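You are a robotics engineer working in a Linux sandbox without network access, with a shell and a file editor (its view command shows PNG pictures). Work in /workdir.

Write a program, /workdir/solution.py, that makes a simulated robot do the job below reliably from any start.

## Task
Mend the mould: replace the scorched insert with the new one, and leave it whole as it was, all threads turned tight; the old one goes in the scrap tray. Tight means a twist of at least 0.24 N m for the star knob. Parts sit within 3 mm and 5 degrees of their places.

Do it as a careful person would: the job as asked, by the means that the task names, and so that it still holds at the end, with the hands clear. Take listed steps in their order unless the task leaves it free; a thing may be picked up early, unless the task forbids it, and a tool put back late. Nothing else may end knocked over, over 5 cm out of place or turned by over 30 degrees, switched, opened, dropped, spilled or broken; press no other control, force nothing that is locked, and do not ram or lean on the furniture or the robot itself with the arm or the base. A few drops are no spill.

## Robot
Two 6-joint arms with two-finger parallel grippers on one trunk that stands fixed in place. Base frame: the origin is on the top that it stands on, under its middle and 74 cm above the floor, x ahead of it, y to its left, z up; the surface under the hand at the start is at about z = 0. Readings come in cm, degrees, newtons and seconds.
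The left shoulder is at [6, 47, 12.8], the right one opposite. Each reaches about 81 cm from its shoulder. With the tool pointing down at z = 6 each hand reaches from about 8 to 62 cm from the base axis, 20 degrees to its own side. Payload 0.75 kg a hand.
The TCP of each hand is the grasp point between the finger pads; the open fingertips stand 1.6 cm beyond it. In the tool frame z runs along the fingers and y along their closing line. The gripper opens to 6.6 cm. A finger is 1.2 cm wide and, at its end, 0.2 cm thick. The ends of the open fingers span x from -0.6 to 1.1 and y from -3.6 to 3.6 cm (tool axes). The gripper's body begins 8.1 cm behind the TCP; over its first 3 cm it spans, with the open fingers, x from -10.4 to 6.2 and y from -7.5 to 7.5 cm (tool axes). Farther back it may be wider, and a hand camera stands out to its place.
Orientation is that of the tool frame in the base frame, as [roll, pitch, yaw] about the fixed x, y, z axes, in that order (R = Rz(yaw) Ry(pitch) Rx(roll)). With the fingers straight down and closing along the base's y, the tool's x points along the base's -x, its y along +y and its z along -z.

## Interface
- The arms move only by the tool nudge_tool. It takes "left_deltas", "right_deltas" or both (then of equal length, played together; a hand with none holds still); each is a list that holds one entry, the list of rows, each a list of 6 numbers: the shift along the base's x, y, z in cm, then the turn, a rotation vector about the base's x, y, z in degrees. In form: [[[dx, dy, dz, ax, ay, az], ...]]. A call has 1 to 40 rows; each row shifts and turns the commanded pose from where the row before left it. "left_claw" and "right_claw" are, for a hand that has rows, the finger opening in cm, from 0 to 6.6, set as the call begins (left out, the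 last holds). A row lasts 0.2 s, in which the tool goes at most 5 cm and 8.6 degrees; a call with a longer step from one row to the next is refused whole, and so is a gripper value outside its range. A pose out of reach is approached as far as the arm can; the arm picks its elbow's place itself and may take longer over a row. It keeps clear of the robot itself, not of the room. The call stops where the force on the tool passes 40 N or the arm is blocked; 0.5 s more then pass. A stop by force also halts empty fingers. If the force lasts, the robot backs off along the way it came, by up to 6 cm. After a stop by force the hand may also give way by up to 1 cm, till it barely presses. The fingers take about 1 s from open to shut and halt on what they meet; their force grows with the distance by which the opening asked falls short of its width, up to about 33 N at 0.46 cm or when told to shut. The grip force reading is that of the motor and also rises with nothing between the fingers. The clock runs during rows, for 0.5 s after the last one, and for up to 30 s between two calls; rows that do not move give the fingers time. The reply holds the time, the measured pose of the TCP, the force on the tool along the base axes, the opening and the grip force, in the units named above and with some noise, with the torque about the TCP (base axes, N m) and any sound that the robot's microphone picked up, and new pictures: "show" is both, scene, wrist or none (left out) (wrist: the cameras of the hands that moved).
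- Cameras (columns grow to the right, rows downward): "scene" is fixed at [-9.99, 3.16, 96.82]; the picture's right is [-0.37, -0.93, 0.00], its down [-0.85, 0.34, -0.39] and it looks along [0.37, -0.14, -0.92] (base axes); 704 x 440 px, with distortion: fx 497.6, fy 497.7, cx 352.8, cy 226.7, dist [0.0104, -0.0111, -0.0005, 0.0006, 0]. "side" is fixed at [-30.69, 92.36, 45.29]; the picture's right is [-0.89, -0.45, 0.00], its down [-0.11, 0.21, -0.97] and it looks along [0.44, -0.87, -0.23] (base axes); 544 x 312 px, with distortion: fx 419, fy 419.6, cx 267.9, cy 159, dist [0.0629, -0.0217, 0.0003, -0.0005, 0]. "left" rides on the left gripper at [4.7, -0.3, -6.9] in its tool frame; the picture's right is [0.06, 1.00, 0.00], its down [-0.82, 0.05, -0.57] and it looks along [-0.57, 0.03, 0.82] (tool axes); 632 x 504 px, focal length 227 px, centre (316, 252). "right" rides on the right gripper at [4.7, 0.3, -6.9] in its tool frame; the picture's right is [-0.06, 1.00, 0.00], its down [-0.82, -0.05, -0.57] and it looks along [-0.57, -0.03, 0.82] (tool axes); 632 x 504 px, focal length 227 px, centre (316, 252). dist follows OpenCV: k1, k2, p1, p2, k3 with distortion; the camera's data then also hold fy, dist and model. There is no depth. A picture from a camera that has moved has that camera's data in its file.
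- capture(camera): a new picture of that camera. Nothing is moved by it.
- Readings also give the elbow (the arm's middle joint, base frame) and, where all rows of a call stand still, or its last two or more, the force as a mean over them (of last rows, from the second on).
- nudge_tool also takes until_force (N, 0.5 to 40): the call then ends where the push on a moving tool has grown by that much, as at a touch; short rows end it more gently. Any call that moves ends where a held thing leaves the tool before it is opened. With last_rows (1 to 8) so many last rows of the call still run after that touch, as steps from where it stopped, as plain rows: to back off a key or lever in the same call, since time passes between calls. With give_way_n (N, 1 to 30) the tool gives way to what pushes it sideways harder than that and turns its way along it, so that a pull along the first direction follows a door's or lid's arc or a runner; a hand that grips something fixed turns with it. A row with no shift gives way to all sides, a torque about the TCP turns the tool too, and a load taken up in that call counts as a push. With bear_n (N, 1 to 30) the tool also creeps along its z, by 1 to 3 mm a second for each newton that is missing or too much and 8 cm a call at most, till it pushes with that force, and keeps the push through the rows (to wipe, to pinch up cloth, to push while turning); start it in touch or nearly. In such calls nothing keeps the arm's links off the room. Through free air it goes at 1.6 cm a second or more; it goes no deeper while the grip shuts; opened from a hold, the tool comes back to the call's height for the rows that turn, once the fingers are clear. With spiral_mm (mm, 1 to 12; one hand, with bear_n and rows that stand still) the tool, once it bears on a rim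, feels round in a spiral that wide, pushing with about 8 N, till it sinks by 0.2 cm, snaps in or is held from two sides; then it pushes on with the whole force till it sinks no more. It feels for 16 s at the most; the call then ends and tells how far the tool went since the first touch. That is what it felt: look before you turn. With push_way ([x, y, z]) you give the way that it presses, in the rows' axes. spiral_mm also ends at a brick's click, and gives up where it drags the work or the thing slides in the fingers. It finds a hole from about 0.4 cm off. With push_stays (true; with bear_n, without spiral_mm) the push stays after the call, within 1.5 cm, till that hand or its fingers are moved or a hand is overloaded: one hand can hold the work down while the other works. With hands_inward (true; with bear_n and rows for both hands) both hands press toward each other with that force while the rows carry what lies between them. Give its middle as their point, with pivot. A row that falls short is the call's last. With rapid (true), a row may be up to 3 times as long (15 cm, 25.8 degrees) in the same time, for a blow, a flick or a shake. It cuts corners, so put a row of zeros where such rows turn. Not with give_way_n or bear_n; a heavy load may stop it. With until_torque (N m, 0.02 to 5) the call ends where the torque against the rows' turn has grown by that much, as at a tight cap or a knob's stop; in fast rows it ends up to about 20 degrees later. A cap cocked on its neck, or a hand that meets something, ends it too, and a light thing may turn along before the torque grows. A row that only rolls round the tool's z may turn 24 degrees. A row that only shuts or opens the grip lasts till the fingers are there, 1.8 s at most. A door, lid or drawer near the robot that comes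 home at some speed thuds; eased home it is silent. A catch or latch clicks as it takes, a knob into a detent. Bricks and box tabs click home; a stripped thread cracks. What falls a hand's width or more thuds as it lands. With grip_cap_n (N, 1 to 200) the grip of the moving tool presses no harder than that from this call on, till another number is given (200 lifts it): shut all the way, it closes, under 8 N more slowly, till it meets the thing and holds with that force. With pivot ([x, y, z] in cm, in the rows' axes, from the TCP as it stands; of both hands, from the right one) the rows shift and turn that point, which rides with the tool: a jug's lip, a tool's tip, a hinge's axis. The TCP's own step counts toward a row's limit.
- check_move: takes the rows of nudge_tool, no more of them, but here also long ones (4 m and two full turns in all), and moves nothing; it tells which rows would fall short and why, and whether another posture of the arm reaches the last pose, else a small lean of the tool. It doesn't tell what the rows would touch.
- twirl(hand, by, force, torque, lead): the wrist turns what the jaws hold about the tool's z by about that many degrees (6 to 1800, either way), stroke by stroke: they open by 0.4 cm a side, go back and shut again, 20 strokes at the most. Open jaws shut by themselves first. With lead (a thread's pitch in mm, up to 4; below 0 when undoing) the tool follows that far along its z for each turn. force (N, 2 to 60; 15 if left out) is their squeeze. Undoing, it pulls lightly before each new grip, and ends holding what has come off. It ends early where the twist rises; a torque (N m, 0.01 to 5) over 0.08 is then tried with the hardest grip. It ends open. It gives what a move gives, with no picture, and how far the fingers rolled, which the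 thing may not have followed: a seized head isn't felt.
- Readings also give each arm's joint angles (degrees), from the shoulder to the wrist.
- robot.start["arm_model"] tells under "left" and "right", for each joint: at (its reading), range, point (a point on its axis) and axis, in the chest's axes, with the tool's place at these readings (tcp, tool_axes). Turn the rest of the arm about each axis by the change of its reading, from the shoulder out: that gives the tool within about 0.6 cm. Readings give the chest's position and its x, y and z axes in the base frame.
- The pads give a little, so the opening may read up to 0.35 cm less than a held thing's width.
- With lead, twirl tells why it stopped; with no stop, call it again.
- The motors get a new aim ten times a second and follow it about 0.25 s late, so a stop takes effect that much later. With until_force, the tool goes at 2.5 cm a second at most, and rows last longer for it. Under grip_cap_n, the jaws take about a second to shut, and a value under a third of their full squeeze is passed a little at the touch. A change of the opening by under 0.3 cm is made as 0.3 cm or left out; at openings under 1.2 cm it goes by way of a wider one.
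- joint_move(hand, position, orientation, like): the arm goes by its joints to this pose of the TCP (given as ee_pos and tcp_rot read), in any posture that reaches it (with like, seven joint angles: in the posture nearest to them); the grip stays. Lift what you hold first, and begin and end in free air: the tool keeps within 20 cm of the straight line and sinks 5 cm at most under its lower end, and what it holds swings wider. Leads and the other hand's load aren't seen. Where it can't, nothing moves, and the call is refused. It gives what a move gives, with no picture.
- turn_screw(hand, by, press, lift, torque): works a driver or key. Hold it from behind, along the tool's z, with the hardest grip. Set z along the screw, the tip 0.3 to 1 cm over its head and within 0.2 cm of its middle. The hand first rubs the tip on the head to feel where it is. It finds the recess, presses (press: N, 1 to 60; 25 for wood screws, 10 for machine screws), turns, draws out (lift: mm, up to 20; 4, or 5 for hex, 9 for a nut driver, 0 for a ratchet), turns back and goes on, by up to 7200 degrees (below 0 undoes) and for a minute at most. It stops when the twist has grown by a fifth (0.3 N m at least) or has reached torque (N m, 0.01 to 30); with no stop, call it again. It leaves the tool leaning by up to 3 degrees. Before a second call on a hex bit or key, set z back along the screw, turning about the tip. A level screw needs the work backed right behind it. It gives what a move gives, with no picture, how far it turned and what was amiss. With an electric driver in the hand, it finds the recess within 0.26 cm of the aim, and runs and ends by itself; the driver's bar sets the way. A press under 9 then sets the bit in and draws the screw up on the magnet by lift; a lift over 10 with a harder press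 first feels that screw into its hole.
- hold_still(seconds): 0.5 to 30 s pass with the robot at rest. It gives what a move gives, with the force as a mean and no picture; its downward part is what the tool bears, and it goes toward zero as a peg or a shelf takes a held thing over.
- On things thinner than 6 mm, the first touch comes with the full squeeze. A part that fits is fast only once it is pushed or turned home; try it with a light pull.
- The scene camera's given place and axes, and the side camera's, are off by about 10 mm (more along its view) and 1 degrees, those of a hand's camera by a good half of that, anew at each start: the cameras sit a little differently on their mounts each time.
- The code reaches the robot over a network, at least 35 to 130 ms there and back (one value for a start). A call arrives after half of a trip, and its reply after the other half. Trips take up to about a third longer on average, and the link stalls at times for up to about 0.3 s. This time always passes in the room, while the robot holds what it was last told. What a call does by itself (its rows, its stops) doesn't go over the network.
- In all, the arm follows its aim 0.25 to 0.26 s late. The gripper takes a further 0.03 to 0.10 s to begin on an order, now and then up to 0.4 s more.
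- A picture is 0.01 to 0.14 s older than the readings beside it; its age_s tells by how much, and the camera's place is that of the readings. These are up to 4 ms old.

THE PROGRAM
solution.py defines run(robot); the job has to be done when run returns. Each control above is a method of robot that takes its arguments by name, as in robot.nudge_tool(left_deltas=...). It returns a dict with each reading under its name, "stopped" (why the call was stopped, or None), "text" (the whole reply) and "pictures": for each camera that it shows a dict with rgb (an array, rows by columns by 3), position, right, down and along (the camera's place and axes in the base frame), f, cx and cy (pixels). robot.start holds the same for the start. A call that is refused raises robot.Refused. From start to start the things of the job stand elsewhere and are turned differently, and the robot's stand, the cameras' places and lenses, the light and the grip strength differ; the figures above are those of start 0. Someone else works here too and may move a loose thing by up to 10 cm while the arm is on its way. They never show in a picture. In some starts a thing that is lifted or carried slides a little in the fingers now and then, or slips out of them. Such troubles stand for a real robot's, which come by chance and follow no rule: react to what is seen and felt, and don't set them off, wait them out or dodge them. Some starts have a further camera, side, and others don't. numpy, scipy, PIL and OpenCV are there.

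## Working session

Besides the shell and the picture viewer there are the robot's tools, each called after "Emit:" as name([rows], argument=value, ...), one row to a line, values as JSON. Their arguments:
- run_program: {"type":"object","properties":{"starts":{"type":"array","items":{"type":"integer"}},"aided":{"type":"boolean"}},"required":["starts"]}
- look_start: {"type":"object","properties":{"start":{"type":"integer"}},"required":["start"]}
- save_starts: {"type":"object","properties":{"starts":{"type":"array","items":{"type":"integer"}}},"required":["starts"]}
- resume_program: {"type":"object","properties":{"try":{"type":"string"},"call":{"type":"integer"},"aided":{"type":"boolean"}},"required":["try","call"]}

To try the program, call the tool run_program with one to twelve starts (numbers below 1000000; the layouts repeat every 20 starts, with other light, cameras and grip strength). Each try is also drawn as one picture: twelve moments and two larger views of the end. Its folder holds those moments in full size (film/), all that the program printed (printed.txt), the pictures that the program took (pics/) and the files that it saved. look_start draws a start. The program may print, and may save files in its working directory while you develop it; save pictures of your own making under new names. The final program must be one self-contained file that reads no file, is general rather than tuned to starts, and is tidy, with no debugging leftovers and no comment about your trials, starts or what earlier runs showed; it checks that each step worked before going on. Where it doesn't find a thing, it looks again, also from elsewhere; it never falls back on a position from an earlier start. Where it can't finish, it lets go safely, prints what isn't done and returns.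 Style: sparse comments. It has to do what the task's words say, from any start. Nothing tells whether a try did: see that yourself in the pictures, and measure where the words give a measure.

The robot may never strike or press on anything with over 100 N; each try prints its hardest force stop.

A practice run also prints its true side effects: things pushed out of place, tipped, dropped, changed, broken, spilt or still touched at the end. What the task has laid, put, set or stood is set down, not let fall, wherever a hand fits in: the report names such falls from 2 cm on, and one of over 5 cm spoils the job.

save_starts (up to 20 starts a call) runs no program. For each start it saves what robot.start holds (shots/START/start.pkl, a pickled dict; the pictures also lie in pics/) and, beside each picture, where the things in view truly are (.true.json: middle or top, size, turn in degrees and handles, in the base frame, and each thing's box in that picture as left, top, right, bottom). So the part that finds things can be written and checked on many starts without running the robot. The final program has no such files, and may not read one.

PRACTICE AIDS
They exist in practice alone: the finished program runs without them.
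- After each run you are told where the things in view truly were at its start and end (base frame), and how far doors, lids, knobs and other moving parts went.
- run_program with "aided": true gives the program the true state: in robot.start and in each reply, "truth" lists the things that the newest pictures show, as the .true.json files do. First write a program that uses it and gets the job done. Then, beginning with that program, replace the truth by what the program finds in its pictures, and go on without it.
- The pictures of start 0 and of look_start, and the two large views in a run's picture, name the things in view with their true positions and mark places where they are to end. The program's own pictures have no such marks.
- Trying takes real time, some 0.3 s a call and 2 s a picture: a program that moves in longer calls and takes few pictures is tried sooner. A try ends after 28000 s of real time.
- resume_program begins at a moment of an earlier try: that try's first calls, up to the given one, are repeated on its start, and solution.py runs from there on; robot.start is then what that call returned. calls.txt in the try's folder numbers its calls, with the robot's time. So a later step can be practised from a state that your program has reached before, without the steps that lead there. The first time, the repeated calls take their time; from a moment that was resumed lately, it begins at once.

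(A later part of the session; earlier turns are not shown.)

```bash
cd /workdir; sed -n 1,400p dev/job.py
```

```text
from core import *
from scipy import ndimage

# ---------------------------------------------------------------- things

# Tests on brightness, redness and greenness, each less that of the bare table.
COLOURS = {
    'bare': lambda light, red, green: (red < 0.14) & (light > -0.8) & (light < 0.33),
    'metal': lambda light, red, green: (light > -0.45) & (red > 0.16) & (red < 0.5),
    'brass': lambda light, red, green: (green > 0.42) & (green > 0.6 * red),
    'brown': lambda light, red, green: (light < -0.4) & (red > 0.45) & (green > 0.26 * red) & (green < 0.62 * red),
    'black': lambda light, red, green: (light < -0.35) & (red > 0.08) & (red < 0.6),
    'red': lambda light, red, green: (red > 0.7) & (green < 0.26 * red),
}


def coloured(view, points, colour, blocks=()):
    return COLOURS[colour](*np.moveaxis(view.tones(points, blocks) - view.arm.bare, -1, 0))


def grid(xs, ys, z=0.0):
    return np.stack(np.meshgrid(xs, ys, [z], indexing='ij'), -1)[:, :, 0]


def level(T, z=0.0):
    return upright(T[0, 3], T[1, 3], z, yaw_of(T))


def turns(yaws, pitches, rolls, spins=(0,)):
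    return [rot([0, 0, a]) @ rot([b, 0, 0]) @ rot([0, c, 0]) @ rot([0, 0, d])
            for a in yaws for b in pitches for c in rolls for d in spins]


def all_round(width):
    return [(rot([0, 0, a])[:, 1], width) for a in range(0, 360, 30)]


class Thing:
    """A loose thing that stands on its own z = 0. While it sits on the mould, `seat` is its pose there."""
    period, weight = 180, 0.0

    def __init__(self, home=None):
        self.home, self.seat, self.pose, self.lost = home, home, None, False
        self.footprint = grid(*(np.linspace(-side / 2, side / 2, int(side / 1.4) + 2) for side in self.size[:2])).reshape(-1, 3)
        self.corners = np.vstack([prism.corners for prism in self.shape])
        self.points = np.vstack([self.footprint, self.footprint + [0, 0, self.size[2]]])

    @property
    def stands(self):
        return self.seat is None and not self.lost and tilt_of(self.pose) < 0.01 and self.pose[2, 3] == 0

    def missing(self, why):
        self.lost = True
        return Trouble(f'the {self.name} {why}')


class Mould(Thing):
    name, colour, shape, size = 'mould', 'metal', BOLSTER, (5.6, 18.4, KNOB_SEAT)


class Tray(Thing):
    name, colour, shape, size = 'scrap tray', 'red', TRAY_RIM, (11.8, 8.8, 2.8)


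class Part(Thing):
    """A thing to be gripped: squarely from above at the height `grip`, or by any of its `sides` at its `middle`.
    It lies in a `stable` or a `leaning` attitude, which its `rough` shape doesn't tell from their `twins`."""
    twins, span, play, spoilt = [np.eye(3)], 1.6, (0.5, 7), False

    def square(self, hold):
        return (abs(hold[0, 3]) < self.play[0] and tilt_of(hold) > 180 - self.play[1]
                and -0.6 < hold[2, 3] - self.grip < 0.75 and abs(wrap(yaw_of(hold), self.period)) < 31)

    def resting(self, hold):
        """Its pose on the table, at the origin, with the hand leaning to stand it as upright as it can."""
        (x, y, z), period = (hold[:3, 2], 360) if abs(hold[1, 2]) < 0.7 else (hold[:3, 0], 90)
        for lean in np.linspace(np.clip(wrap(np.degrees(np.arctan2(x, -z)), period), -47, 33), 0, 6):
            T = hand_down([0, 0, 0], 0, lean) @ hold
            T = level(T) if tilt_of(T) < 6 else T
            T = shifted(T, -np.r_[apply(T, [0, 0, self.middle])[:2], apply(T, self.corners)[:, 2].min()])
            if apply(T @ inv(hold), finger_points(3))[:, 2].min() > 0.05:
                break
        return T


class Insert(Part):
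    name, colour, shape, rough, size, grip, middle = 'new insert', 'brass', INSERT, INSERT[:1], (2.2, 3.0, 2.4), 2.95, 1.2
    sides = [(sign * np.eye(3)[k], width) for k, width in ((1, 3.0), (0, 2.2), (2, 2.4)) for sign in (1, -1)]
    stable = [turns(range(0, 180, 10), [pitch], [0]) for pitch in (0, 90)]
    leaning = [turns(range(0, 180, 12), pitches, (0, 22, 45, 68)) for pitches in ((0, 22, -22), (45, -45), (68, -68, 90))]
    twins = turns([0], [0], (0, 90, 180, 270))


class Knob(Part):
    name, colour, shape, rough, size, grip, middle = 'star knob', 'black', KNOB, KNOB, (3.0, 3.0, 2.1), 2.35, 1.5
    sides, period, play = all_round(3.1), 60, (0.18, 3)
    stable = ([turns(range(0, 60, 10), [0], [tilt]) for tilt in (0, 180)]
              + [turns(range(0, 360, 12), [0], [tilt], [30]) for tilt in (59, 90)])
    leaning = [turns(range(0, 360, 15), [0], tilts, (0, 20, 40)) for tilts in ((20, 40), (60, 80, 100), (130, 155))]
    undone, phase = 0, None


class Plate(Part):
    name, colour, shape, rough, size, grip, middle = 'top plate', 'metal', PLATE, PLATE, (5.6, 18.4, 1.45), 3.3, 2.6
    sides, weight, span = all_round(2.7), 3.8, 6
    stable = [turns(range(0, 180, 6), [0], rolls) for rolls in ([0], (90, -90, 125, -125))]
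    leaning = [turns(range(0, 180, 9), (0, 8, -8, 16, -16), rolls) for rolls in ((0, 15, -15), (32, -32, 55, -55))]


def search(view, thing, places, blocks=(), spread=(1, 1, 0.25, 0.7, 0.7, 8)):
    """The best fit of a thing that stands on the table where it last stood, or near one of these places."""
    fits = [Fit(None) if thing.pose is None else fit_shape(view, thing.shape, level(thing.pose), spread, blocks)]
    if fits[0].match > 0.42 and fits[0].count > 50:
        return fits[0]
    step, eye = max(1.0, min(thing.size[:2]) / 2.3), view.pose[:3, 3]
    tops = places + [0, 0, thing.size[2]]
    tops = tops[coloured(view, tops, thing.colour, blocks)]
    _, first = np.unique(np.round(tops[:, :2] / step), axis=0, return_index=True)
    yaws = np.arange(0, thing.period, 8 if thing.size[1] > 5 else 12)
    poses = [upright(x, y, 0, yaw) for x, y, _ in tops[np.sort(first)[:30]] for yaw in yaws]
    for T in poses and slide_shape(view, thing.shape, poses, step * view.f / norm(tops[0] - eye) + 3, blocks)[:8]:
        fit = fit_shape(view, thing.shape, shifted(T, (T[:3, 3] - eye) * T[2, 3] / (eye[2] - T[2, 3])), spread, blocks)
        face = apply(fit.pose, thing.footprint * 0.8 + [0, 0, thing.size[2]])
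        if coloured(view, face, thing.colour, blocks).sum() > 0.25 * view.sees(face, blocks).sum():
            fits.append(fit)
    return max(fits, key=lambda fit: fit.match * np.sqrt(fit.count))


def fit_held(view, part, hold):
    """The best fit of a part between the fingers, as it sat or where it may have slid to."""
    tool, spins = view.tool, range(0, 60, 15) if part.period == 60 else [0]
    spread = [0.15, 0.05, 0.2, 0.7, 2.5, 30 if part.period == 60 and tilt_of(hold) > 170 else 1]
    kept = best_fit(view, part.shape, tool @ hold, spread, 12, [tool @ hold @ upright(0, 0, 0, a) for a in spins], about=tool)
    poses = [tool @ frame([0, 0, 1 + z], rot([0, tilt, 0])) @ frame([0, 0, -1]) @ inv(tool) @ kept.pose
             for z in (-0.3, 0.2, 0.7, 1.2) for tilt in range(-30, 31, 6)]
    offsets = np.outer(np.arange(-1, 1, 0.04), tool[:3, 0])
    starts = place_shape([view], part.shape, poses, apply(kept.pose, [0, 0, part.middle]), offsets)[:4]
    slid = max((fit_shape(view, part.shape, T, spread, about=tool) for T in starts), key=lambda fit: fit.support)
    return slid if slid.support > 1.12 * kept.support else kept


def search_lying(views, part, centre, blocks, levels):
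    """The best fit, in several pictures, of a part that lies near this point on one of these levels."""
    def judged(shape, pose):
        fit = fit_jointly(views, shape, pose, middle, blocks)
        inside = apply(fit.pose, 0.7 * part.corners + 0.3 * middle[:3, 3])
        share = np.mean([coloured(view, inside, part.colour) for view in views])
        free = distance_to(blocks, (fit.pose @ middle)[None, :3, 3] + [0, 0, 0.8]) > 0.2
        fit.match *= min(1, 0.6 + share) * free * (apply(fit.pose, part.corners)[:, 2].min() > -0.7)
        return fit

    def best_of(fits):
        return max(fits, key=lambda fit: fit.match * fit.count ** 0.25)

    def best(attitudes, z, tries):
        poses = [frame(centre * [1, 1, 0], R) @ inv(middle) for R in attitudes]
        poses = [shifted(T, [0, 0, z - apply(T, part.corners)[:, 2].min()]) for T in poses]
        for reach, keep in ((part.span, 30), (0.8, tries)):
            offsets = np.vstack([grid(*[np.linspace(-reach, reach, 31)] * 2, dz).reshape(-1, 3) for dz in (-0.8, -0.4, 0, 0.4)])
            poses = place_shape(views, part.rough, poses, (poses[0] @ middle)[:3, 3], offsets, blocks, 4)[:keep]
        pose = best_of(judged(part.rough, T) for T in poses).pose
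        return best_of(judged(part.shape, pose @ middle @ frame(R=R) @ inv(middle)) for R in part.twins)

    middle = frame([0, 0, part.middle])
    fit = best_of(best(attitudes, z, 3) for z in levels for attitudes in part.stable)
    if fit.match < 0.55:
        leaning = best_of(best(attitudes, z, 8) for z in levels for attitudes in part.leaning)
        return best_of([fit, leaning]) if leaning.match > fit.match + 0.02 else fit
    return fit


class Table:
    """How high things stand on the table. Whatever isn't known is taken to rise as steeply as a leaning card."""
    STEP, CORNER = 0.5, np.array([-4, -46])
    CELLS = grid(np.arange(-4, 66, STEP), np.arange(-46, 46, STEP))

    def __init__(self):
        self.bare = np.zeros(self.CELLS.shape[:2], bool)

    def add(self, views, known):
        self.bare |= ndimage.distance_transform_edt(self.draw(known) == 0) < 1.8 / self.STEP
        for view in views:
            self.bare |= coloured(view, self.CELLS, 'bare')
        bare = ndimage.binary_closing(np.pad(self.bare, 3, 'edge'), iterations=2)[3:-3, 3:-3]
        patches, _ = ndimage.label(ndimage.binary_opening(bare, iterations=2))
        bare = patches == np.bincount(patches[patches > 0]).argmax()
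        self.ground = np.minimum(2 * self.STEP * ndimage.distance_transform_edt(~bare), 27)

    def draw(self, known):
        heights = np.zeros(self.CELLS.shape[:2], np.float32)
        for corners in sorted((apply(T, prism.corners) for T, prism in known), key=lambda c: c[:, 2].max()):
            cells = np.round((corners[:, :2] - self.CORNER) / self.STEP).astype(np.int32)[:, ::-1]
            cv2.fillConvexPoly(heights, cv2.convexHull(np.ascontiguousarray(cells)), corners[:, 2].max())
        return heights

    def heights(self, known):
        return ndimage.maximum_filter(np.maximum(self.ground, self.draw(known)), 3)

    def at(self, values, points):
        cell = np.clip(np.round((points[..., :2] - self.CORNER) / self.STEP).astype(int), 0, np.array(values.shape) - 1)
        return values[cell[..., 0], cell[..., 1]]

    def clearance(self, heights, points):
        return (points[..., 2] - self.at(heights, points)).min(-1)


def trunk_clearance(points):
    return norm(points[..., :2], axis=-1).min(-1) - 4.0


class Grasp:
    """A pose of the hand round a part, and the tilt with which the part can then be set down."""

    def __init__(self, pose, width, tilt, cost):
        self.pose, self.width, self.tilt, self.cost = pose, width, tilt, cost


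def ways_to_grip(part, pose):
    for turn in range(0, 360, part.period):
        hand = pose @ hand_down([0, 0, part.grip], turn) @ frame([-0.06, 0, 0])
        yield Grasp(hand, part.sides[0][1], -1, -3 + 0.5 * (part.weight > 0 < turn))
    for axis, width in part.sides:
        across = pose[:3, :3] @ axis
        if abs(across[2]) < 0.6:
            down = across * across[2] - [0, 0, 1]
            down /= norm(down)
            for lean in (0, 12, -15, 24, -30, 35, -45):
                R = np.c_[np.cross(across, down), across, down] @ rot([0, lean, 0])
                for depth in (0.9, 1.4):
                    hand = frame(apply(pose, [0, 0, part.middle]) - depth * R[:, 2], R)
                    tilt = 0 if part.spoilt else 135 if axis[2] else tilt_of(part.resting(inv(hand) @ pose))
                    yield Grasp(hand, width, tilt, max(tilt - 10, 0) / 25 + abs(lean) / 60 + depth / 2 + 2 * abs(across[2]))


# ---------------------------------------------------------------- seeing

class Scene:
    """Both arms, and what is known of the things before them."""

    def __init__(self, robot):
        self.arms = [Arm(robot, 'left'), Arm(robot, 'right')]
        self.knobs = [Knob(upright(0, y, KNOB_SEAT)) for y in STUDS]
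        self.plate = Plate(upright(0, 0, PLATE_SEAT))
        self.inserts = [Insert(upright(0, y, POCKET_FLOOR, 90)) for y in POCKETS]
        self.new, self.old, self.tray, self.mould = Insert(), None, Tray(), Mould()
        self.parts = self.knobs + [self.plate] + self.inserts + [self.new]
        self.table, self.blocked = None, []

    def holder(self, thing):
        return next((arm for arm in self.arms if arm.held is thing), None)

    def arms_at(self, pose):
        """The arms that reach this place, nearest first."""
        return sorted((arm for arm in self.arms if arm.distance(pose) < 56), key=lambda arm: arm.distance(pose))

    def pose_of(self, thing):
        return thing.pose if thing.seat is None else self.mould.pose @ thing.seat

    def mould_shape(self, without=None):
        shape = BOLSTER + [prism for y in STUDS for prism in placed(STUD, upright(0, y))]
        seated = [part for part in self.parts if part.seat is not None and not part.lost and part is not without]
        for part in seated:
            if self.plate not in seated or not isinstance(part, Insert):
                shape += placed(ROUND_KNOB if part in self.knobs else part.shape, part.seat)
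        return shape if self.plate in seated else shape + RIMS

    def loose(self, without=None):
        """The bodies of all that lies about."""
        things = [thing for thing in self.parts + [self.tray] if thing.seat is None and thing.pose is not None
                  and not thing.lost and thing is not without and not self.holder(thing)]
        return [body for thing in things for body in bodies(TRAY if thing is self.tray else thing.shape, thing.pose)]

    def known(self, without=None):
        return bodies(self.mould_shape(without), self.mould.pose) + self.loose(without)

    def in_hand(self, arm):
        return bodies(arm.held.shape, arm.pose @ arm.hold) if arm.held else []

    def travel(self, arm, goal):
        """Go to a pose over whatever lies between."""
        def at(T, z, turned=None):
            return frame([T[0, 3], T[1, 3], z], (T if turned is None else turned)[:3, :3])

        for other in self.arms:
            if other is not arm:
                self.park(other)
        arm.parked = False
        here, heights, outline = arm.pose, self.table.heights(self.known()), arm.outline()
        low = min(here[2, 3], goal[2, 3])
        middle = frame(np.maximum((here[:3, 3] + goal[:3, 3]) / 2, [20, -99, 0]))
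        routes = [[], [at(here, 0, goal)], [at(goal, 0, here)], [at(middle, 0, here), at(middle, 0, goal)]]
        options = []
        for k, route in enumerate(routes):
            try:
                path = arm.path([at(T, low) for T in [here] + route + [goal]], arm.q, 1.0)
            except Trouble:
                continue
            points = np.vstack([apply(at(moved(arm.chain.forward(q)[0], arm.error), low), outline) for q in path])
            z = low + max(0, 1.2 - self.table.clearance(heights, points))
            options.append((z + 0.5 * k + 20 * max(0, 1 - trunk_clearance(points)), z, route))
        if not options:
            raise Trouble('a place is out of reach')
        _, z, route = min(options, key=lambda option: option[0])
        note('travel', arm.name, here[:3, 3], goal[:3, 3], 'yaw', yaw_of(goal), 'z', z, len(route), np.array([o[0] for o in options]))
        for _ in range(4):
            if arm.pose[2, 3] < z - 0.3:
                arm.go(at(here, z))
        drop = [at(goal, z)] * bool(goal[2, 3] < z - 0.1)
        if arm.pose[2, 3] < z - 0.7 or not arm.go(*(at(T, z) for T in route), *drop, goal, speed=2.0 if arm.held else 3.0):
            raise Trouble('the arm met something on its way')

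    def park(self, arm):
        if not arm.parked:
            arm.parked = True
            self.travel(arm, arm.rest)
            arm.parked = True
            arm.sync()

    def locate(self, arm, view, without=None, sure=True):
        """Learn from a picture of the mould where the hand truly is; False if the mould isn't seen there."""
        shape, guess, about = self.mould_shape(without), self.mould.pose, frame(arm.pose[:3, 3])
        blocks = self.in_hand(arm) + self.loose() + (bodies(without.shape, guess @ without.home) if without else [])
        fit = best_fit(view, shape, guess, [0.2] * 3 + [0.6] * 3, 12, None, blocks, about, 1) if arm.located else Fit(None)
        if fit.match < 0.3 and sure:
            poses = [guess @ upright(0, 0, 0, yaw) for yaw in range(-9, 10, 3)]
            fit = max(fit, best_fit(view, shape, guess, [1, 1, 1, 4, 4, 4], 58, poses, blocks, about, 4), key=lambda f: f.score)
        error = gap(arm.read, guess @ inv(fit.pose) @ arm.pose) if fit.count else arm.error
        note('locate' if sure else 'glimpse', arm.name, error, 'change', error - arm.error, fit.match, fit.count)
        note('PIC', view, [(shape, fit.pose)], blocks, 'locate')
        if fit.match < 0.27 or fit.count < (40 if sure else 200):
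            return False
        if arm.located and (norm((error - arm.error)[:2]) > 0.9 or abs((error - arm.error)[5]) > 2.5):
            self.mould.pose = level(fit.pose)
            error = gap(arm.read, self.mould.pose @ inv(fit.pose) @ arm.pose)
        arm.error, arm.located = error, True
        view.place(arm.pose, arm.mount)
        return True

    def track(self, arm, without=None):
        """Look at the mould and at what the hand holds."""
        view = arm.look()
        if arm.held:
            self.inspect(arm, view)
        if not self.locate(arm, view, without):
            raise self.mould.missing('is not where it was')
        return view

    def inspect(self, arm, view):
        """Measure how the part sits between the fingers."""
        part, tool = arm.held, view.tool
        fit = fit_held(view, part, arm.hold)
        hold = inv(tool) @ fit.pose
        note('inspect', arm.name, part.name, hold[:3, 3], turn_of(hold[:3, :3] @ rot([0, 180, 0])), fit.match, fit.count)
        note('PIC', view, [(part.shape, fit.pose)], (), 'inspect')
        note('TRUTH', arm, part, fit.pose)
        if fit.match > 0.2:
            arm.hold = hold

    def free_places(self, thing, around, radius):
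        """Bare places of the table, nearest first."""
        places = self.table.CELLS[self.table.heights(self.known(thing)) < 1.5]
        distance = norm(places[:, :2] - around, axis=1)
        return places[np.argsort(distance)[:(distance < radius).sum()]]

    def sight(self, arm, thing, radius=13):
        """Look again at a loose thing; how far it is from where it was thought to be."""
        view, before, blocks = arm.look(), thing.pose, self.in_hand(arm) + self.known(thing)
        if thing.stands:
            fit = search(view, thing, self.free_places(thing, before[:2, 3], radius), blocks)
        else:
            about = before @ frame([0, 0, thing.middle])
            fit = best_fit(view, thing.shape, before, [0.7] * 3 + [2] * 3, 40, None, blocks, about)
        note('sight', arm.name, thing.name, fit.pose is not None and untwist(fit.pose), fit.match, fit.count)
        note('PIC', view, [(thing.shape, fit.pose)], blocks, 'sight')
        if fit.match < 0.25:
            raise thing.missing('is not where it was')
        note('TRUTH', arm, thing, fit.pose)
        if thing.stands:
            thing.pose = upright(*fit.pose[:2, 3], 0, yaw_of(before) + wrap(yaw_of(fit.pose) - yaw_of(before), thing.period))
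            if norm(fit.pose[:2, 3] - arm.pose[:2, 3]) < 5 and arm.pose[2, 3] < 7:
                arm.error[2] -= 0.5 * fit.pose[2, 3]
        else:
            thing.pose = fit.pose
        change = gap(before, thing.pose)
        return norm(change[:3]) + norm(change[3:]) / 25

    def look_from(self, arm, pose):
        """A picture from this pose, or from as far above it and from the trunk as there is room; None if there is none."""
        while trunk_clearance(apply(pose, arm.outline())) < 1.5:
            pose = shifted(pose, [1, np.sign(pose[1, 3]) / 2, 0])
        room = self.table.clearance(self.table.heights(self.known()), apply(pose, arm.outline()))
        pose = shifted(pose, [0, 0, max(0, 2 - room)])
        if arm.distance(pose) > 60 or not arm.reaches(pose, 0):
            return None
        self.travel(arm, pose)
        view = arm.look()
        if not self.mould.lost:
            self.locate(arm, view, sure=False)
        return view
```

```bash
cd /workdir; sed -n 400,790p dev/job.py
```

```text
    def patches(self, views, part, near):
        """Points at which there is more to see than the known things account for; the likeliest first."""
        known = self.known(part)
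        alike = [body for other in self.parts if type(other) is type(part) and other is not part and not other.lost
                 for body in bodies(other.shape, self.pose_of(other))]
        cells, heights = self.table.CELLS, self.table.heights(known)
        points, votes = (cells + self.table.draw(known)[..., None] * [0, 0, 1] + [0, 0, 1.1]).reshape(-1, 3), 0
        for view in views:
            behind = view.on_level(view.project(points), 0)
            odd = (self.table.at(heights, behind) == 0) & ~coloured(view, points, 'bare')
            telling = view.sees(points, known) & view.sees(behind, alike)
            votes = votes + telling * np.where(coloured(view, points, part.colour), 1, np.where(odd, 0.7, -1))
        distance, trunk, *shoulders = (norm(cells[..., :2] - point[:2], axis=2) for point in
                                       [near, np.zeros(2)] + [arm.chain.points[0] for arm in self.arms])
        votes = ndimage.gaussian_filter(votes.reshape(distance.shape) * (self.table.ground < 1.5), 1.0) / len(views) ** 0.5
        peaks = (votes == ndimage.maximum_filter(votes, 7)) & (votes > 0.35) & (distance < 32)
        peaks &= (trunk > 6.5) & (np.minimum(*shoulders) > 14) & (np.minimum(*shoulders) < 58)
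        order = np.argsort((distance / 20 - votes)[peaks])
        note('patches', part.name, points[peaks.ravel()][order][:4].ravel(), votes[peaks][order][:4])
        return list(points[peaks.ravel()][order])

    def levels(self, part, centre):
        """The heights of the known surfaces round a point."""
        near = norm(self.table.CELLS[..., :2] - centre[:2], axis=2) < part.span + 2
        heights = np.unique(self.table.draw(self.known(part))[near])
        return heights[np.diff(heights, prepend=-1) > 0.3]

    def examine(self, part, centre, earlier):
        """Look at a point from three sides; whether the part lies there."""
        arm, views = min(self.arms, key=lambda arm: arm.distance(frame(centre))), []
        for choice in ((-120, -90, -60), (0, 20, -20), (120, 90, 60)):
            for turn, back in ((turn, back) for back in (3, -1) for turn in choice):
                view = self.look_from(arm, hand_down(centre, arm.facing(frame(centre)) + turn) @ frame([back, 0, -6 - part.span]))
                if view:
                    views.append(view)
                    break
        if not views:
            return False
        earlier += views
        fit = search_lying(views, part, centre, self.known(part), self.levels(part, centre))
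        note('examine', part.name, centre, untwist(fit.pose), tilt_of(fit.pose), fit.match, fit.count)
        note('VIEWS', views, part, centre, fit.pose)
        note('TRUTH', arm, part, fit.pose)
        if fit.match < 0.3 or fit.count < 60:
            return False
        self.place(part, fit.pose)
        self.table.add(views, self.known())
        return True

    def place(self, thing, pose):
        """Note where a thing has been found: home, on the table or lying anyhow."""
        last = pose if thing.pose is None else self.pose_of(thing)
        pose = max((pose @ upright(0, 0, 0, turn) for turn in range(0, 360, thing.period)), key=lambda T: T[:3, 1] @ last[:3, 1])
        thing.pose, thing.seat, thing.lost = pose, None, False
        if tilt_of(pose) < 6 and pose[2, 3] < 0.25 or not isinstance(thing, Part):
            thing.pose = level(pose)
        elif thing.home is not None:
            miss = untwist(inv(self.mould.pose @ thing.home) @ pose)
            if thing in self.knobs:
                if norm(miss[:2]) < 0.5 and miss[2] < 1.3 and tilt_of(pose) < 12:
                    thing.undone, thing.seat = THREAD, shifted(thing.home, [0, 0, np.clip(miss[2], 0, STUD_TOP - KNOB_SEAT)])
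            elif norm(miss[:2]) < 0.4 and miss[2] < 0.45 and tilt_of(pose) < 6 and abs(wrap(miss[5], 180)) < 6:
                thing.seat = thing.home

    def find(self, thing):
        """Look for a thing from above, from one place after another."""
        near = np.array([22, 0, 0]) if thing.pose is None else self.pose_of(thing)[:3, 3]
        arms = [arm for arm in self.arms if arm.held] or self.arms
        stands = [(arm, np.array([x, y * arm.side, 28])) for arm in arms for x in (12, 21, 30) for y in (8, 22, 36)]
        stands.sort(key=lambda stand: norm(near[:2] - stand[1][:2] - [6, 0]))
        nearest = min(arms, key=lambda arm: arm.distance(frame(near)))
        first = [(nearest, np.array([near[0] - 4, near[1] + y * nearest.side, 19])) for y in (6, -2)]
        views, tried = [], []
        self.mould.shape = self.mould_shape()
        for k, (arm, point) in enumerate(first + stands[:12]):
            view = self.look_from(arm, hand_down(point, 0))
            views += [view] * bool(view)
            if not views or k == 0:
                continue
            self.table.add(views[-2:], self.known())
            centres = []
            if thing.size[1] > 5:
                fit = search(views[-1], thing, self.free_places(thing, near[:2], 25) if thing is not self.mould else
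                             grid(np.arange(8, 44), np.arange(-20, 21)).reshape(-1, 3), self.in_hand(arm))
                note('find', thing.name, fit.match, fit.count)
                note('PIC', views[-1], [(thing.shape, fit.pose)], (), 'find')
                if fit.match > 0.35 and thing is not self.plate:
                    return self.place(thing, fit.pose)
                centres = [apply(fit.pose, [0, 0, thing.size[2]])] if fit.match > 0.35 else []
            else:
                centres = self.patches(views, thing, near)[:2]
                note('VIEWS', views, thing, near, None)
            if isinstance(thing, Part):
                under = self.table.at(ndimage.maximum_filter(self.table.draw(self.known()), 5), near)
                for centre in centres + [np.r_[near[:2], under + thing.middle]]:
                    if all(norm(centre - other) > 1.5 for other in tried):
                        tried.append(centre)
                        if self.examine(thing, centre, views):
                            return
        raise Trouble(f'the {thing.name} was not found')

    def check_home(self, arm, part):
        """Look whether a part sits in its place on the mould."""
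        view = self.track(arm, without=part)
        home, blocks = self.mould.pose @ part.home, bodies(BOLSTER, self.mould.pose)
        fits = [fit_shape(view, part.shape, shifted(home, [0, 0, z]), [0.1, 0.1, 0.4, 2, 2, 2], blocks) for z in (0, 1)]
        fit = max(fits, key=lambda fit: fit.score)
        miss = gap(home, fit.pose)
        note('measure', part.name, miss, fit.match, fit.count, np.array([f.match for f in fits]))
        note('PIC', view, [(part.shape, fit.pose)], (), 'measure')
        note('TRUTH', arm, part, fit.pose)
        if fit.match < 0.25 or norm(miss[:2]) > 0.25 or miss[2] > 0.25 or norm(miss[3:]) > 4:
            raise part.missing('is not home')


# ---------------------------------------------------------------- handling

class Bench(Scene):

    def grasp_for(self, arm, part, pose, worst=180):
        """The best grasp of the part at that pose, of those that set it down tilted by `worst` at most (-1: square)."""
        known, options = [body for body in self.known(part) + bodies(part.shape, pose) if body[1].solid], []

        def room(points):
            return min(distance_to(known, points), self.table.clearance(self.table.ground, points), trunk_clearance(points))

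        for grasp in ways_to_grip(part, pose):
            if grasp.tilt <= worst and tilt_of(grasp.pose) > 128:
                fingers, body = finger_points(grasp.width + 1.2), np.vstack([HAND_BODY, HAND_BODY - [0, 0, 7]])
                free = min(room(apply(grasp.pose, fingers)), room(apply(grasp.pose, body)) - 0.7)
                grasp.cost += 15 * max(0.15 - free, 0) - min(free, 0.5) + abs(wrap(yaw_of(grasp.pose) + 20 * arm.side)) / 400
                grasp.cost += sum(4 for T in self.blocked if norm(T[:3, 3] - pose[:3, 3]) < 4 and abs(T[:3, 1] @ grasp.pose[:3, 1]) > 0.9)
                options += [grasp] * bool(free > (-0.5 if worst == 180 else 0.1))
        return next((grasp for grasp in sorted(options, key=lambda grasp: grasp.cost) if arm.reaches(grasp.pose)), None)

    def spot_for(self, arm, part, hold, here, takers, keep_free=()):
        """A roomy place near here where the hand can set the part down and a taker can go on with it, or None."""
        heights, rest = self.table.heights(self.known(part)), part.resting(hold)
        room = self.table.STEP * ndimage.distance_transform_edt(heights + self.table.draw(keep_free) == 0)
        hand = np.vstack([finger_points(4.4)[::5], HAND_BODY])
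        places, options = self.table.CELLS[::3, ::3].reshape(-1, 3), []
        near = [norm(places[:, :2] - other.chain.points[1, :2], axis=1) < 54 for other in [arm] + (takers or [arm])]
        places = places[near[0] & np.any(near[1:], 0) & (norm(places, axis=1) > 11)]
        for yaw in range(0, 360, 30):
            T = upright(0, 0, 0, yaw) @ rest
            turn = abs(wrap(yaw_of(T @ inv(hold)) - yaw_of(here)))
            least = self.table.at(room, places[:, None] + apply(T, part.points)).min(1)
            points = places[:, None] + apply(T @ inv(hold), hand)
            ok = (least > 1.2) & (self.table.clearance(heights, points) > 0) & (trunk_clearance(points) > 1)
            wanted = 4 if tilt_of(rest) < 6 else 7
            cost = norm(places[:, :2] - here[:2, 3], axis=1) - 2.5 * np.minimum(least, wanted) + 8 * np.maximum(2.2 - least, 0)
            options += [(c + turn / (20 if part.weight else 60), shifted(T, p)) for c, p in zip(cost[ok], places[ok])]
        for _, spot in sorted(options, key=lambda option: option[0])[:400]:
            after, worst = (level(spot), -1) if tilt_of(spot) < 30 else (spot, max(25, tilt_of(spot) - 65))
            if arm.reaches(spot @ inv(hold)) and (not takers or any(self.grasp_for(taker, part, after, worst) for taker in takers)):
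                return spot
        return None

    def close_in(self, arm, part, yaw):
        """Bring the open fingers round a part on the mould."""
        def grasp(rise):
            return hand_down(self.pose_of(part)[:3, 3] + [0, 0, part.grip + rise], yaw_of(self.mould.pose) + yaw)

        arm.claw(6.6)
        self.travel(arm, grasp(6.5))
        arm.sync()
        self.track(arm)
        arm.go(grasp(2.8))
        self.track(arm)
        arm.settle(grasp(2.8), 0.3, 0.4, 2)
        arm.go(grasp(0.3), claw=4.4)
        self.track(arm)
        arm.settle(grasp(0), 0.09, 0.13)

    def reach_for(self, arm, part, grasp):
        """Bring the open fingers round a loose part, looking again at each stage; False if it must be begun anew."""
        def goal(back):
            return part.pose @ relation @ frame([0, 0, -back])

        relation = inv(part.pose) @ grasp.pose
        arm.claw(6.6)
        self.travel(arm, goal(7))
        arm.sync()
        if self.sight(arm, part) > 2.5:
            return False
        arm.settle(goal(7), 0.5, 0.8, 3)
        arm.go(goal(3), claw=grasp.width + 2)
        if self.sight(arm, part) > 1.2:
            return False
        arm.settle(goal(3), 0.25, 0.4, 2)
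        arm.claw(grasp.width + 1.2)
        if not arm.go(goal(0.3), until_force=25) or norm(gap(arm.pose, goal(0.3))[:3]) > 1:
            self.blocked.append(goal(0))
        elif self.sight(arm, part) < 0.7:
            if arm.settle(goal(0), 0.08, 0.13) or norm(gap(arm.pose, goal(0))[:3]) < 0.4:
                return True
            self.blocked.append(goal(0))
        arm.go(arm.pose @ frame([0, 0, -3]))
        return False

    def grip(self, arm, part, width):
        arm.gripped = arm.claw(0)
        if abs(arm.gripped - width) > 0.4:
            note('bad grip', arm.opening)
            raise part.missing('was not gripped')

    def take(self, arm, part):
        """From here on the gripped part moves with the hand."""
        hold = inv(arm.pose) @ self.pose_of(part)
        arm.held, arm.weight = part, part.weight
        arm.hold = shifted(hold, apply(hold, [0, 0, part.middle]) * [0, -1, 0])
        part.pose, part.seat = self.pose_of(part), None

    def lift(self, arm):
        """Raise the held part clear of what it rests on or in."""
        points = apply(arm.pose @ arm.hold, arm.held.points)
        rise, low = 0.3 - self.table.clearance(self.table.draw(self.known()), points), arm.pose[2, 3]
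        if self.foot(arm) < 0.5 or rise < 0:
            arm.go(shifted(arm.pose, [0, 0, 1.5]))
        elif not arm.feel(low + rise, firm=8, step=0.3):
            arm.feel(low - 0.5)
            raise self.release(arm).missing('sticks')

    def pick(self, part, takers):
        """Pick a part up, with one of these hands if that can be."""
        if part.seat is None:
            for _ in range(4):
                options = [(arm, self.grasp_for(arm, part, part.pose)) for arm in self.arms if arm.distance(part.pose) < 70]
                options = [(arm, grasp) for arm, grasp in options if grasp]
                if not options:
                    raise part.missing('is out of reach')
                arm, grasp = min(options, key=lambda o: o[1].cost + 2 * (o[0] not in takers) + o[0].distance(part.pose) / 30)
                note('grasp', arm.name, part.name, untwist(grasp.pose)[:3], yaw_of(grasp.pose), 180 - tilt_of(grasp.pose), grasp.width, grasp.tilt, grasp.cost)
                if self.reach_for(arm, part, grasp):
                    break
            else:
                raise Trouble(f'the fingers do not get round the {part.name}')
            self.grip(arm, part, grasp.width)
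        else:
            givers = self.arms_at(self.pose_of(part))
            arm = next((arm for arm in takers if arm in givers), givers[0])
            self.close_in(arm, part, 0 if part is self.plate else -90 * arm.side)
            self.grip(arm, part, part.sides[0][1])
        self.take(arm, part)
        self.lift(arm)
        self.inspect(arm, arm.look())
        return arm

    def release(self, arm, seat=None):
        part = arm.let_go()
        part.seat = seat
        arm.relax()
        arm.claw(arm.gripped + 1.3)
        arm.go(arm.pose @ frame([0, 0, -3]))
        return part

    def foot(self, arm):
        """Height of the held part's lowest point."""
        return apply(arm.pose @ arm.hold, arm.held.corners)[:, 2].min()

    def lower(self, arm, floor, step=0.2):
        """Set the held part down by feel; whether it came to rest on that level."""
        arm.feel(arm.pose[2, 3] - self.foot(arm) + floor - 0.8, step=step)
        if self.foot(arm) > floor + 0.35:
            self.inspect(arm, arm.look())
        note('lower', arm.held.name, self.foot(arm), floor)
        return self.foot(arm) < floor + 0.35

    def put(self, arm, takers, keep_free=()):
        """Set the held part on the table, as upright as the hand can."""
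        part = arm.held
        choices = [(takers, keep_free), (takers, ()), ([arm], ()), ([], ())]
        spots = (self.spot_for(arm, part, arm.hold, arm.pose, *choice) for choice in choices)
        spot = next((spot for spot in spots if spot is not None), None)
        if spot is None:
            raise Trouble(f'there is no room for the {part.name}')
        note('put', arm.name, part.name, untwist(spot), tilt_of(spot))
        hand, square = spot @ inv(arm.hold), tilt_of(spot) < 6 and tilt_of(arm.hold) > 160
        self.travel(arm, shifted(hand, [0, 0, 1.5]))
        self.inspect(arm, arm.look())
        hand = spot @ inv(arm.hold) if square else hand
        arm.settle(shifted(hand, [0, 0, 0.7]), 0.5, 0.3, 1.5)
        if not self.lower(arm, 0) and self.foot(arm) > 1.2:
            self.table.ground = np.maximum(self.table.ground, self.table.draw(bodies(part.shape, spot)))
            raise Trouble('something lies in the way')
        self.release(arm)
        if square:
            part.pose = level(part.pose)
            self.sight(arm, part, 3)
        else:
            part.lost = True
            self.withdraw(arm)
            if not self.examine(part, apply(part.pose, [0, 0, part.middle]), []):
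                self.find(part)

    def withdraw(self, arm):
        """Take the empty hand up and away from whatever it is at."""
        if 1 < arm.opening < 4:
            arm.relax()
            arm.claw(arm.opening + 1.3)
        if arm.pose[2, 3] < 13:
            arm.shift(-2 * arm.pose[:3, 2], [0, 0, max(0, 11 - arm.pose[2, 3])])
        arm.claw(6.6)
        arm.sync()

    def fetch(self, part, takers):
        """Get a part squarely into one of these hands, by way of the table if need be."""
        for _ in range(6):
            arm = self.holder(part) or self.pick(part, takers)
            if arm in takers and (part.spoilt or part.square(arm.hold)):
                return arm
            self.put(arm, takers)
        raise Trouble(f'the {part.name} cannot be gripped squarely')

    def set_aside(self, part, takers, keep_free=()):
        """See that a part stands on the table where one of these hands can take it again."""
        for _ in range(6):
            self.put(self.holder(part) or self.pick(part, takers), takers, keep_free)
            if self.stands_ready(part, takers):
                return
        raise Trouble(f'the {part.name} cannot be stood up')

    def stands_ready(self, part, takers):
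        return not self.holder(part) and part.stands and any(self.grasp_for(arm, part, part.pose, -1) for arm in takers)

    def recover(self):
        """Free the hands, and find whatever has gone missing."""
        for arm in self.arms:
            if arm.held:
                self.lift(arm)
            elif not arm.parked:
                self.withdraw(arm)
        if self.table:
            if self.mould.lost:
                self.find(self.mould)
            for arm in self.arms:
                if arm.held:
                    self.put(arm, [arm])
            for thing in self.parts + [self.tray]:
                if thing.lost:
                    self.find(thing)


# ---------------------------------------------------------------- the job

class Job(Bench):

    def calibrate(self, arm):
        """Find how the hand's camera sits, and the colour it gives the table."""
        arm.sync()
        arm.go(hand_down([22, 33 * arm.side, 22], 0), hand_down([14, 28 * arm.side, 12], -40 * arm.side))
        views = []
        for opening in (5.2, 6.6):
            arm.claw(opening)
            views.insert(0, arm.look())
        arm.mount, match = fit_mount(views, arm.mount)
        note('mount', arm.mount[:3, 3], match)
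        arm.go(arm.rest)
        if match < 0.25:
            raise Trouble('the fingers are not seen clearly')

    def survey(self):
        """Find the mould, the tray, the new insert and the free table."""
        for arm in self.arms:
            self.calibrate(arm)
        self.mould.shape, self.mould.pose, self.table = self.mould_shape(), None, None
        views, seen = [], []
        places = grid(np.arange(8, 44), np.arange(-20, 21)).reshape(-1, 3)
        for arm in self.arms:
            own, arm.located = [], False
            for pair in (((30, 12), (13, 12)), ((22, 3), (22, 22))):
                for x, y in pair:
                    arm.go(hand_down([x, y * arm.side, 30], 0), speed=3)
                    own.append(arm.look())
                arm.bare = np.nanmedian(own[1].tones(grid(np.arange(4, 24), np.arange(-30, 31))), (0, 1))
                fits = [(search(view, self.mould, places, spread=(1, 1, 1, 4, 4, 4)), view) for view in own[-2:]]
                fit, view = max(fits, key=lambda pair: pair[0].match * pair[0].count)
                note('mould', fit.pose is not None and untwist(fit.pose), fit.match)
                if fit.match > 0.3:
                    seen.append((view, fit.pose @ upright(0, 0, 0, 180 * round(yaw_of(fit.pose) / 180))))
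                    break
            views += own
            arm.go(arm.rest, speed=3)
        if not seen:
            raise Trouble('the mould was not found')
        middles = [view.tool[:3, 3] - level(T)[:3, :3] @ apply(inv(T), view.tool[:3, 3]) for view, T in seen]
        self.mould.pose = upright(*np.mean(middles, 0)[:2], 0, np.mean([yaw_of(T) for _, T in seen]))
        for view, T in seen:
            view.arm.error = gap(view.read, self.mould.pose @ inv(T) @ view.tool)
        self.anchor()
```

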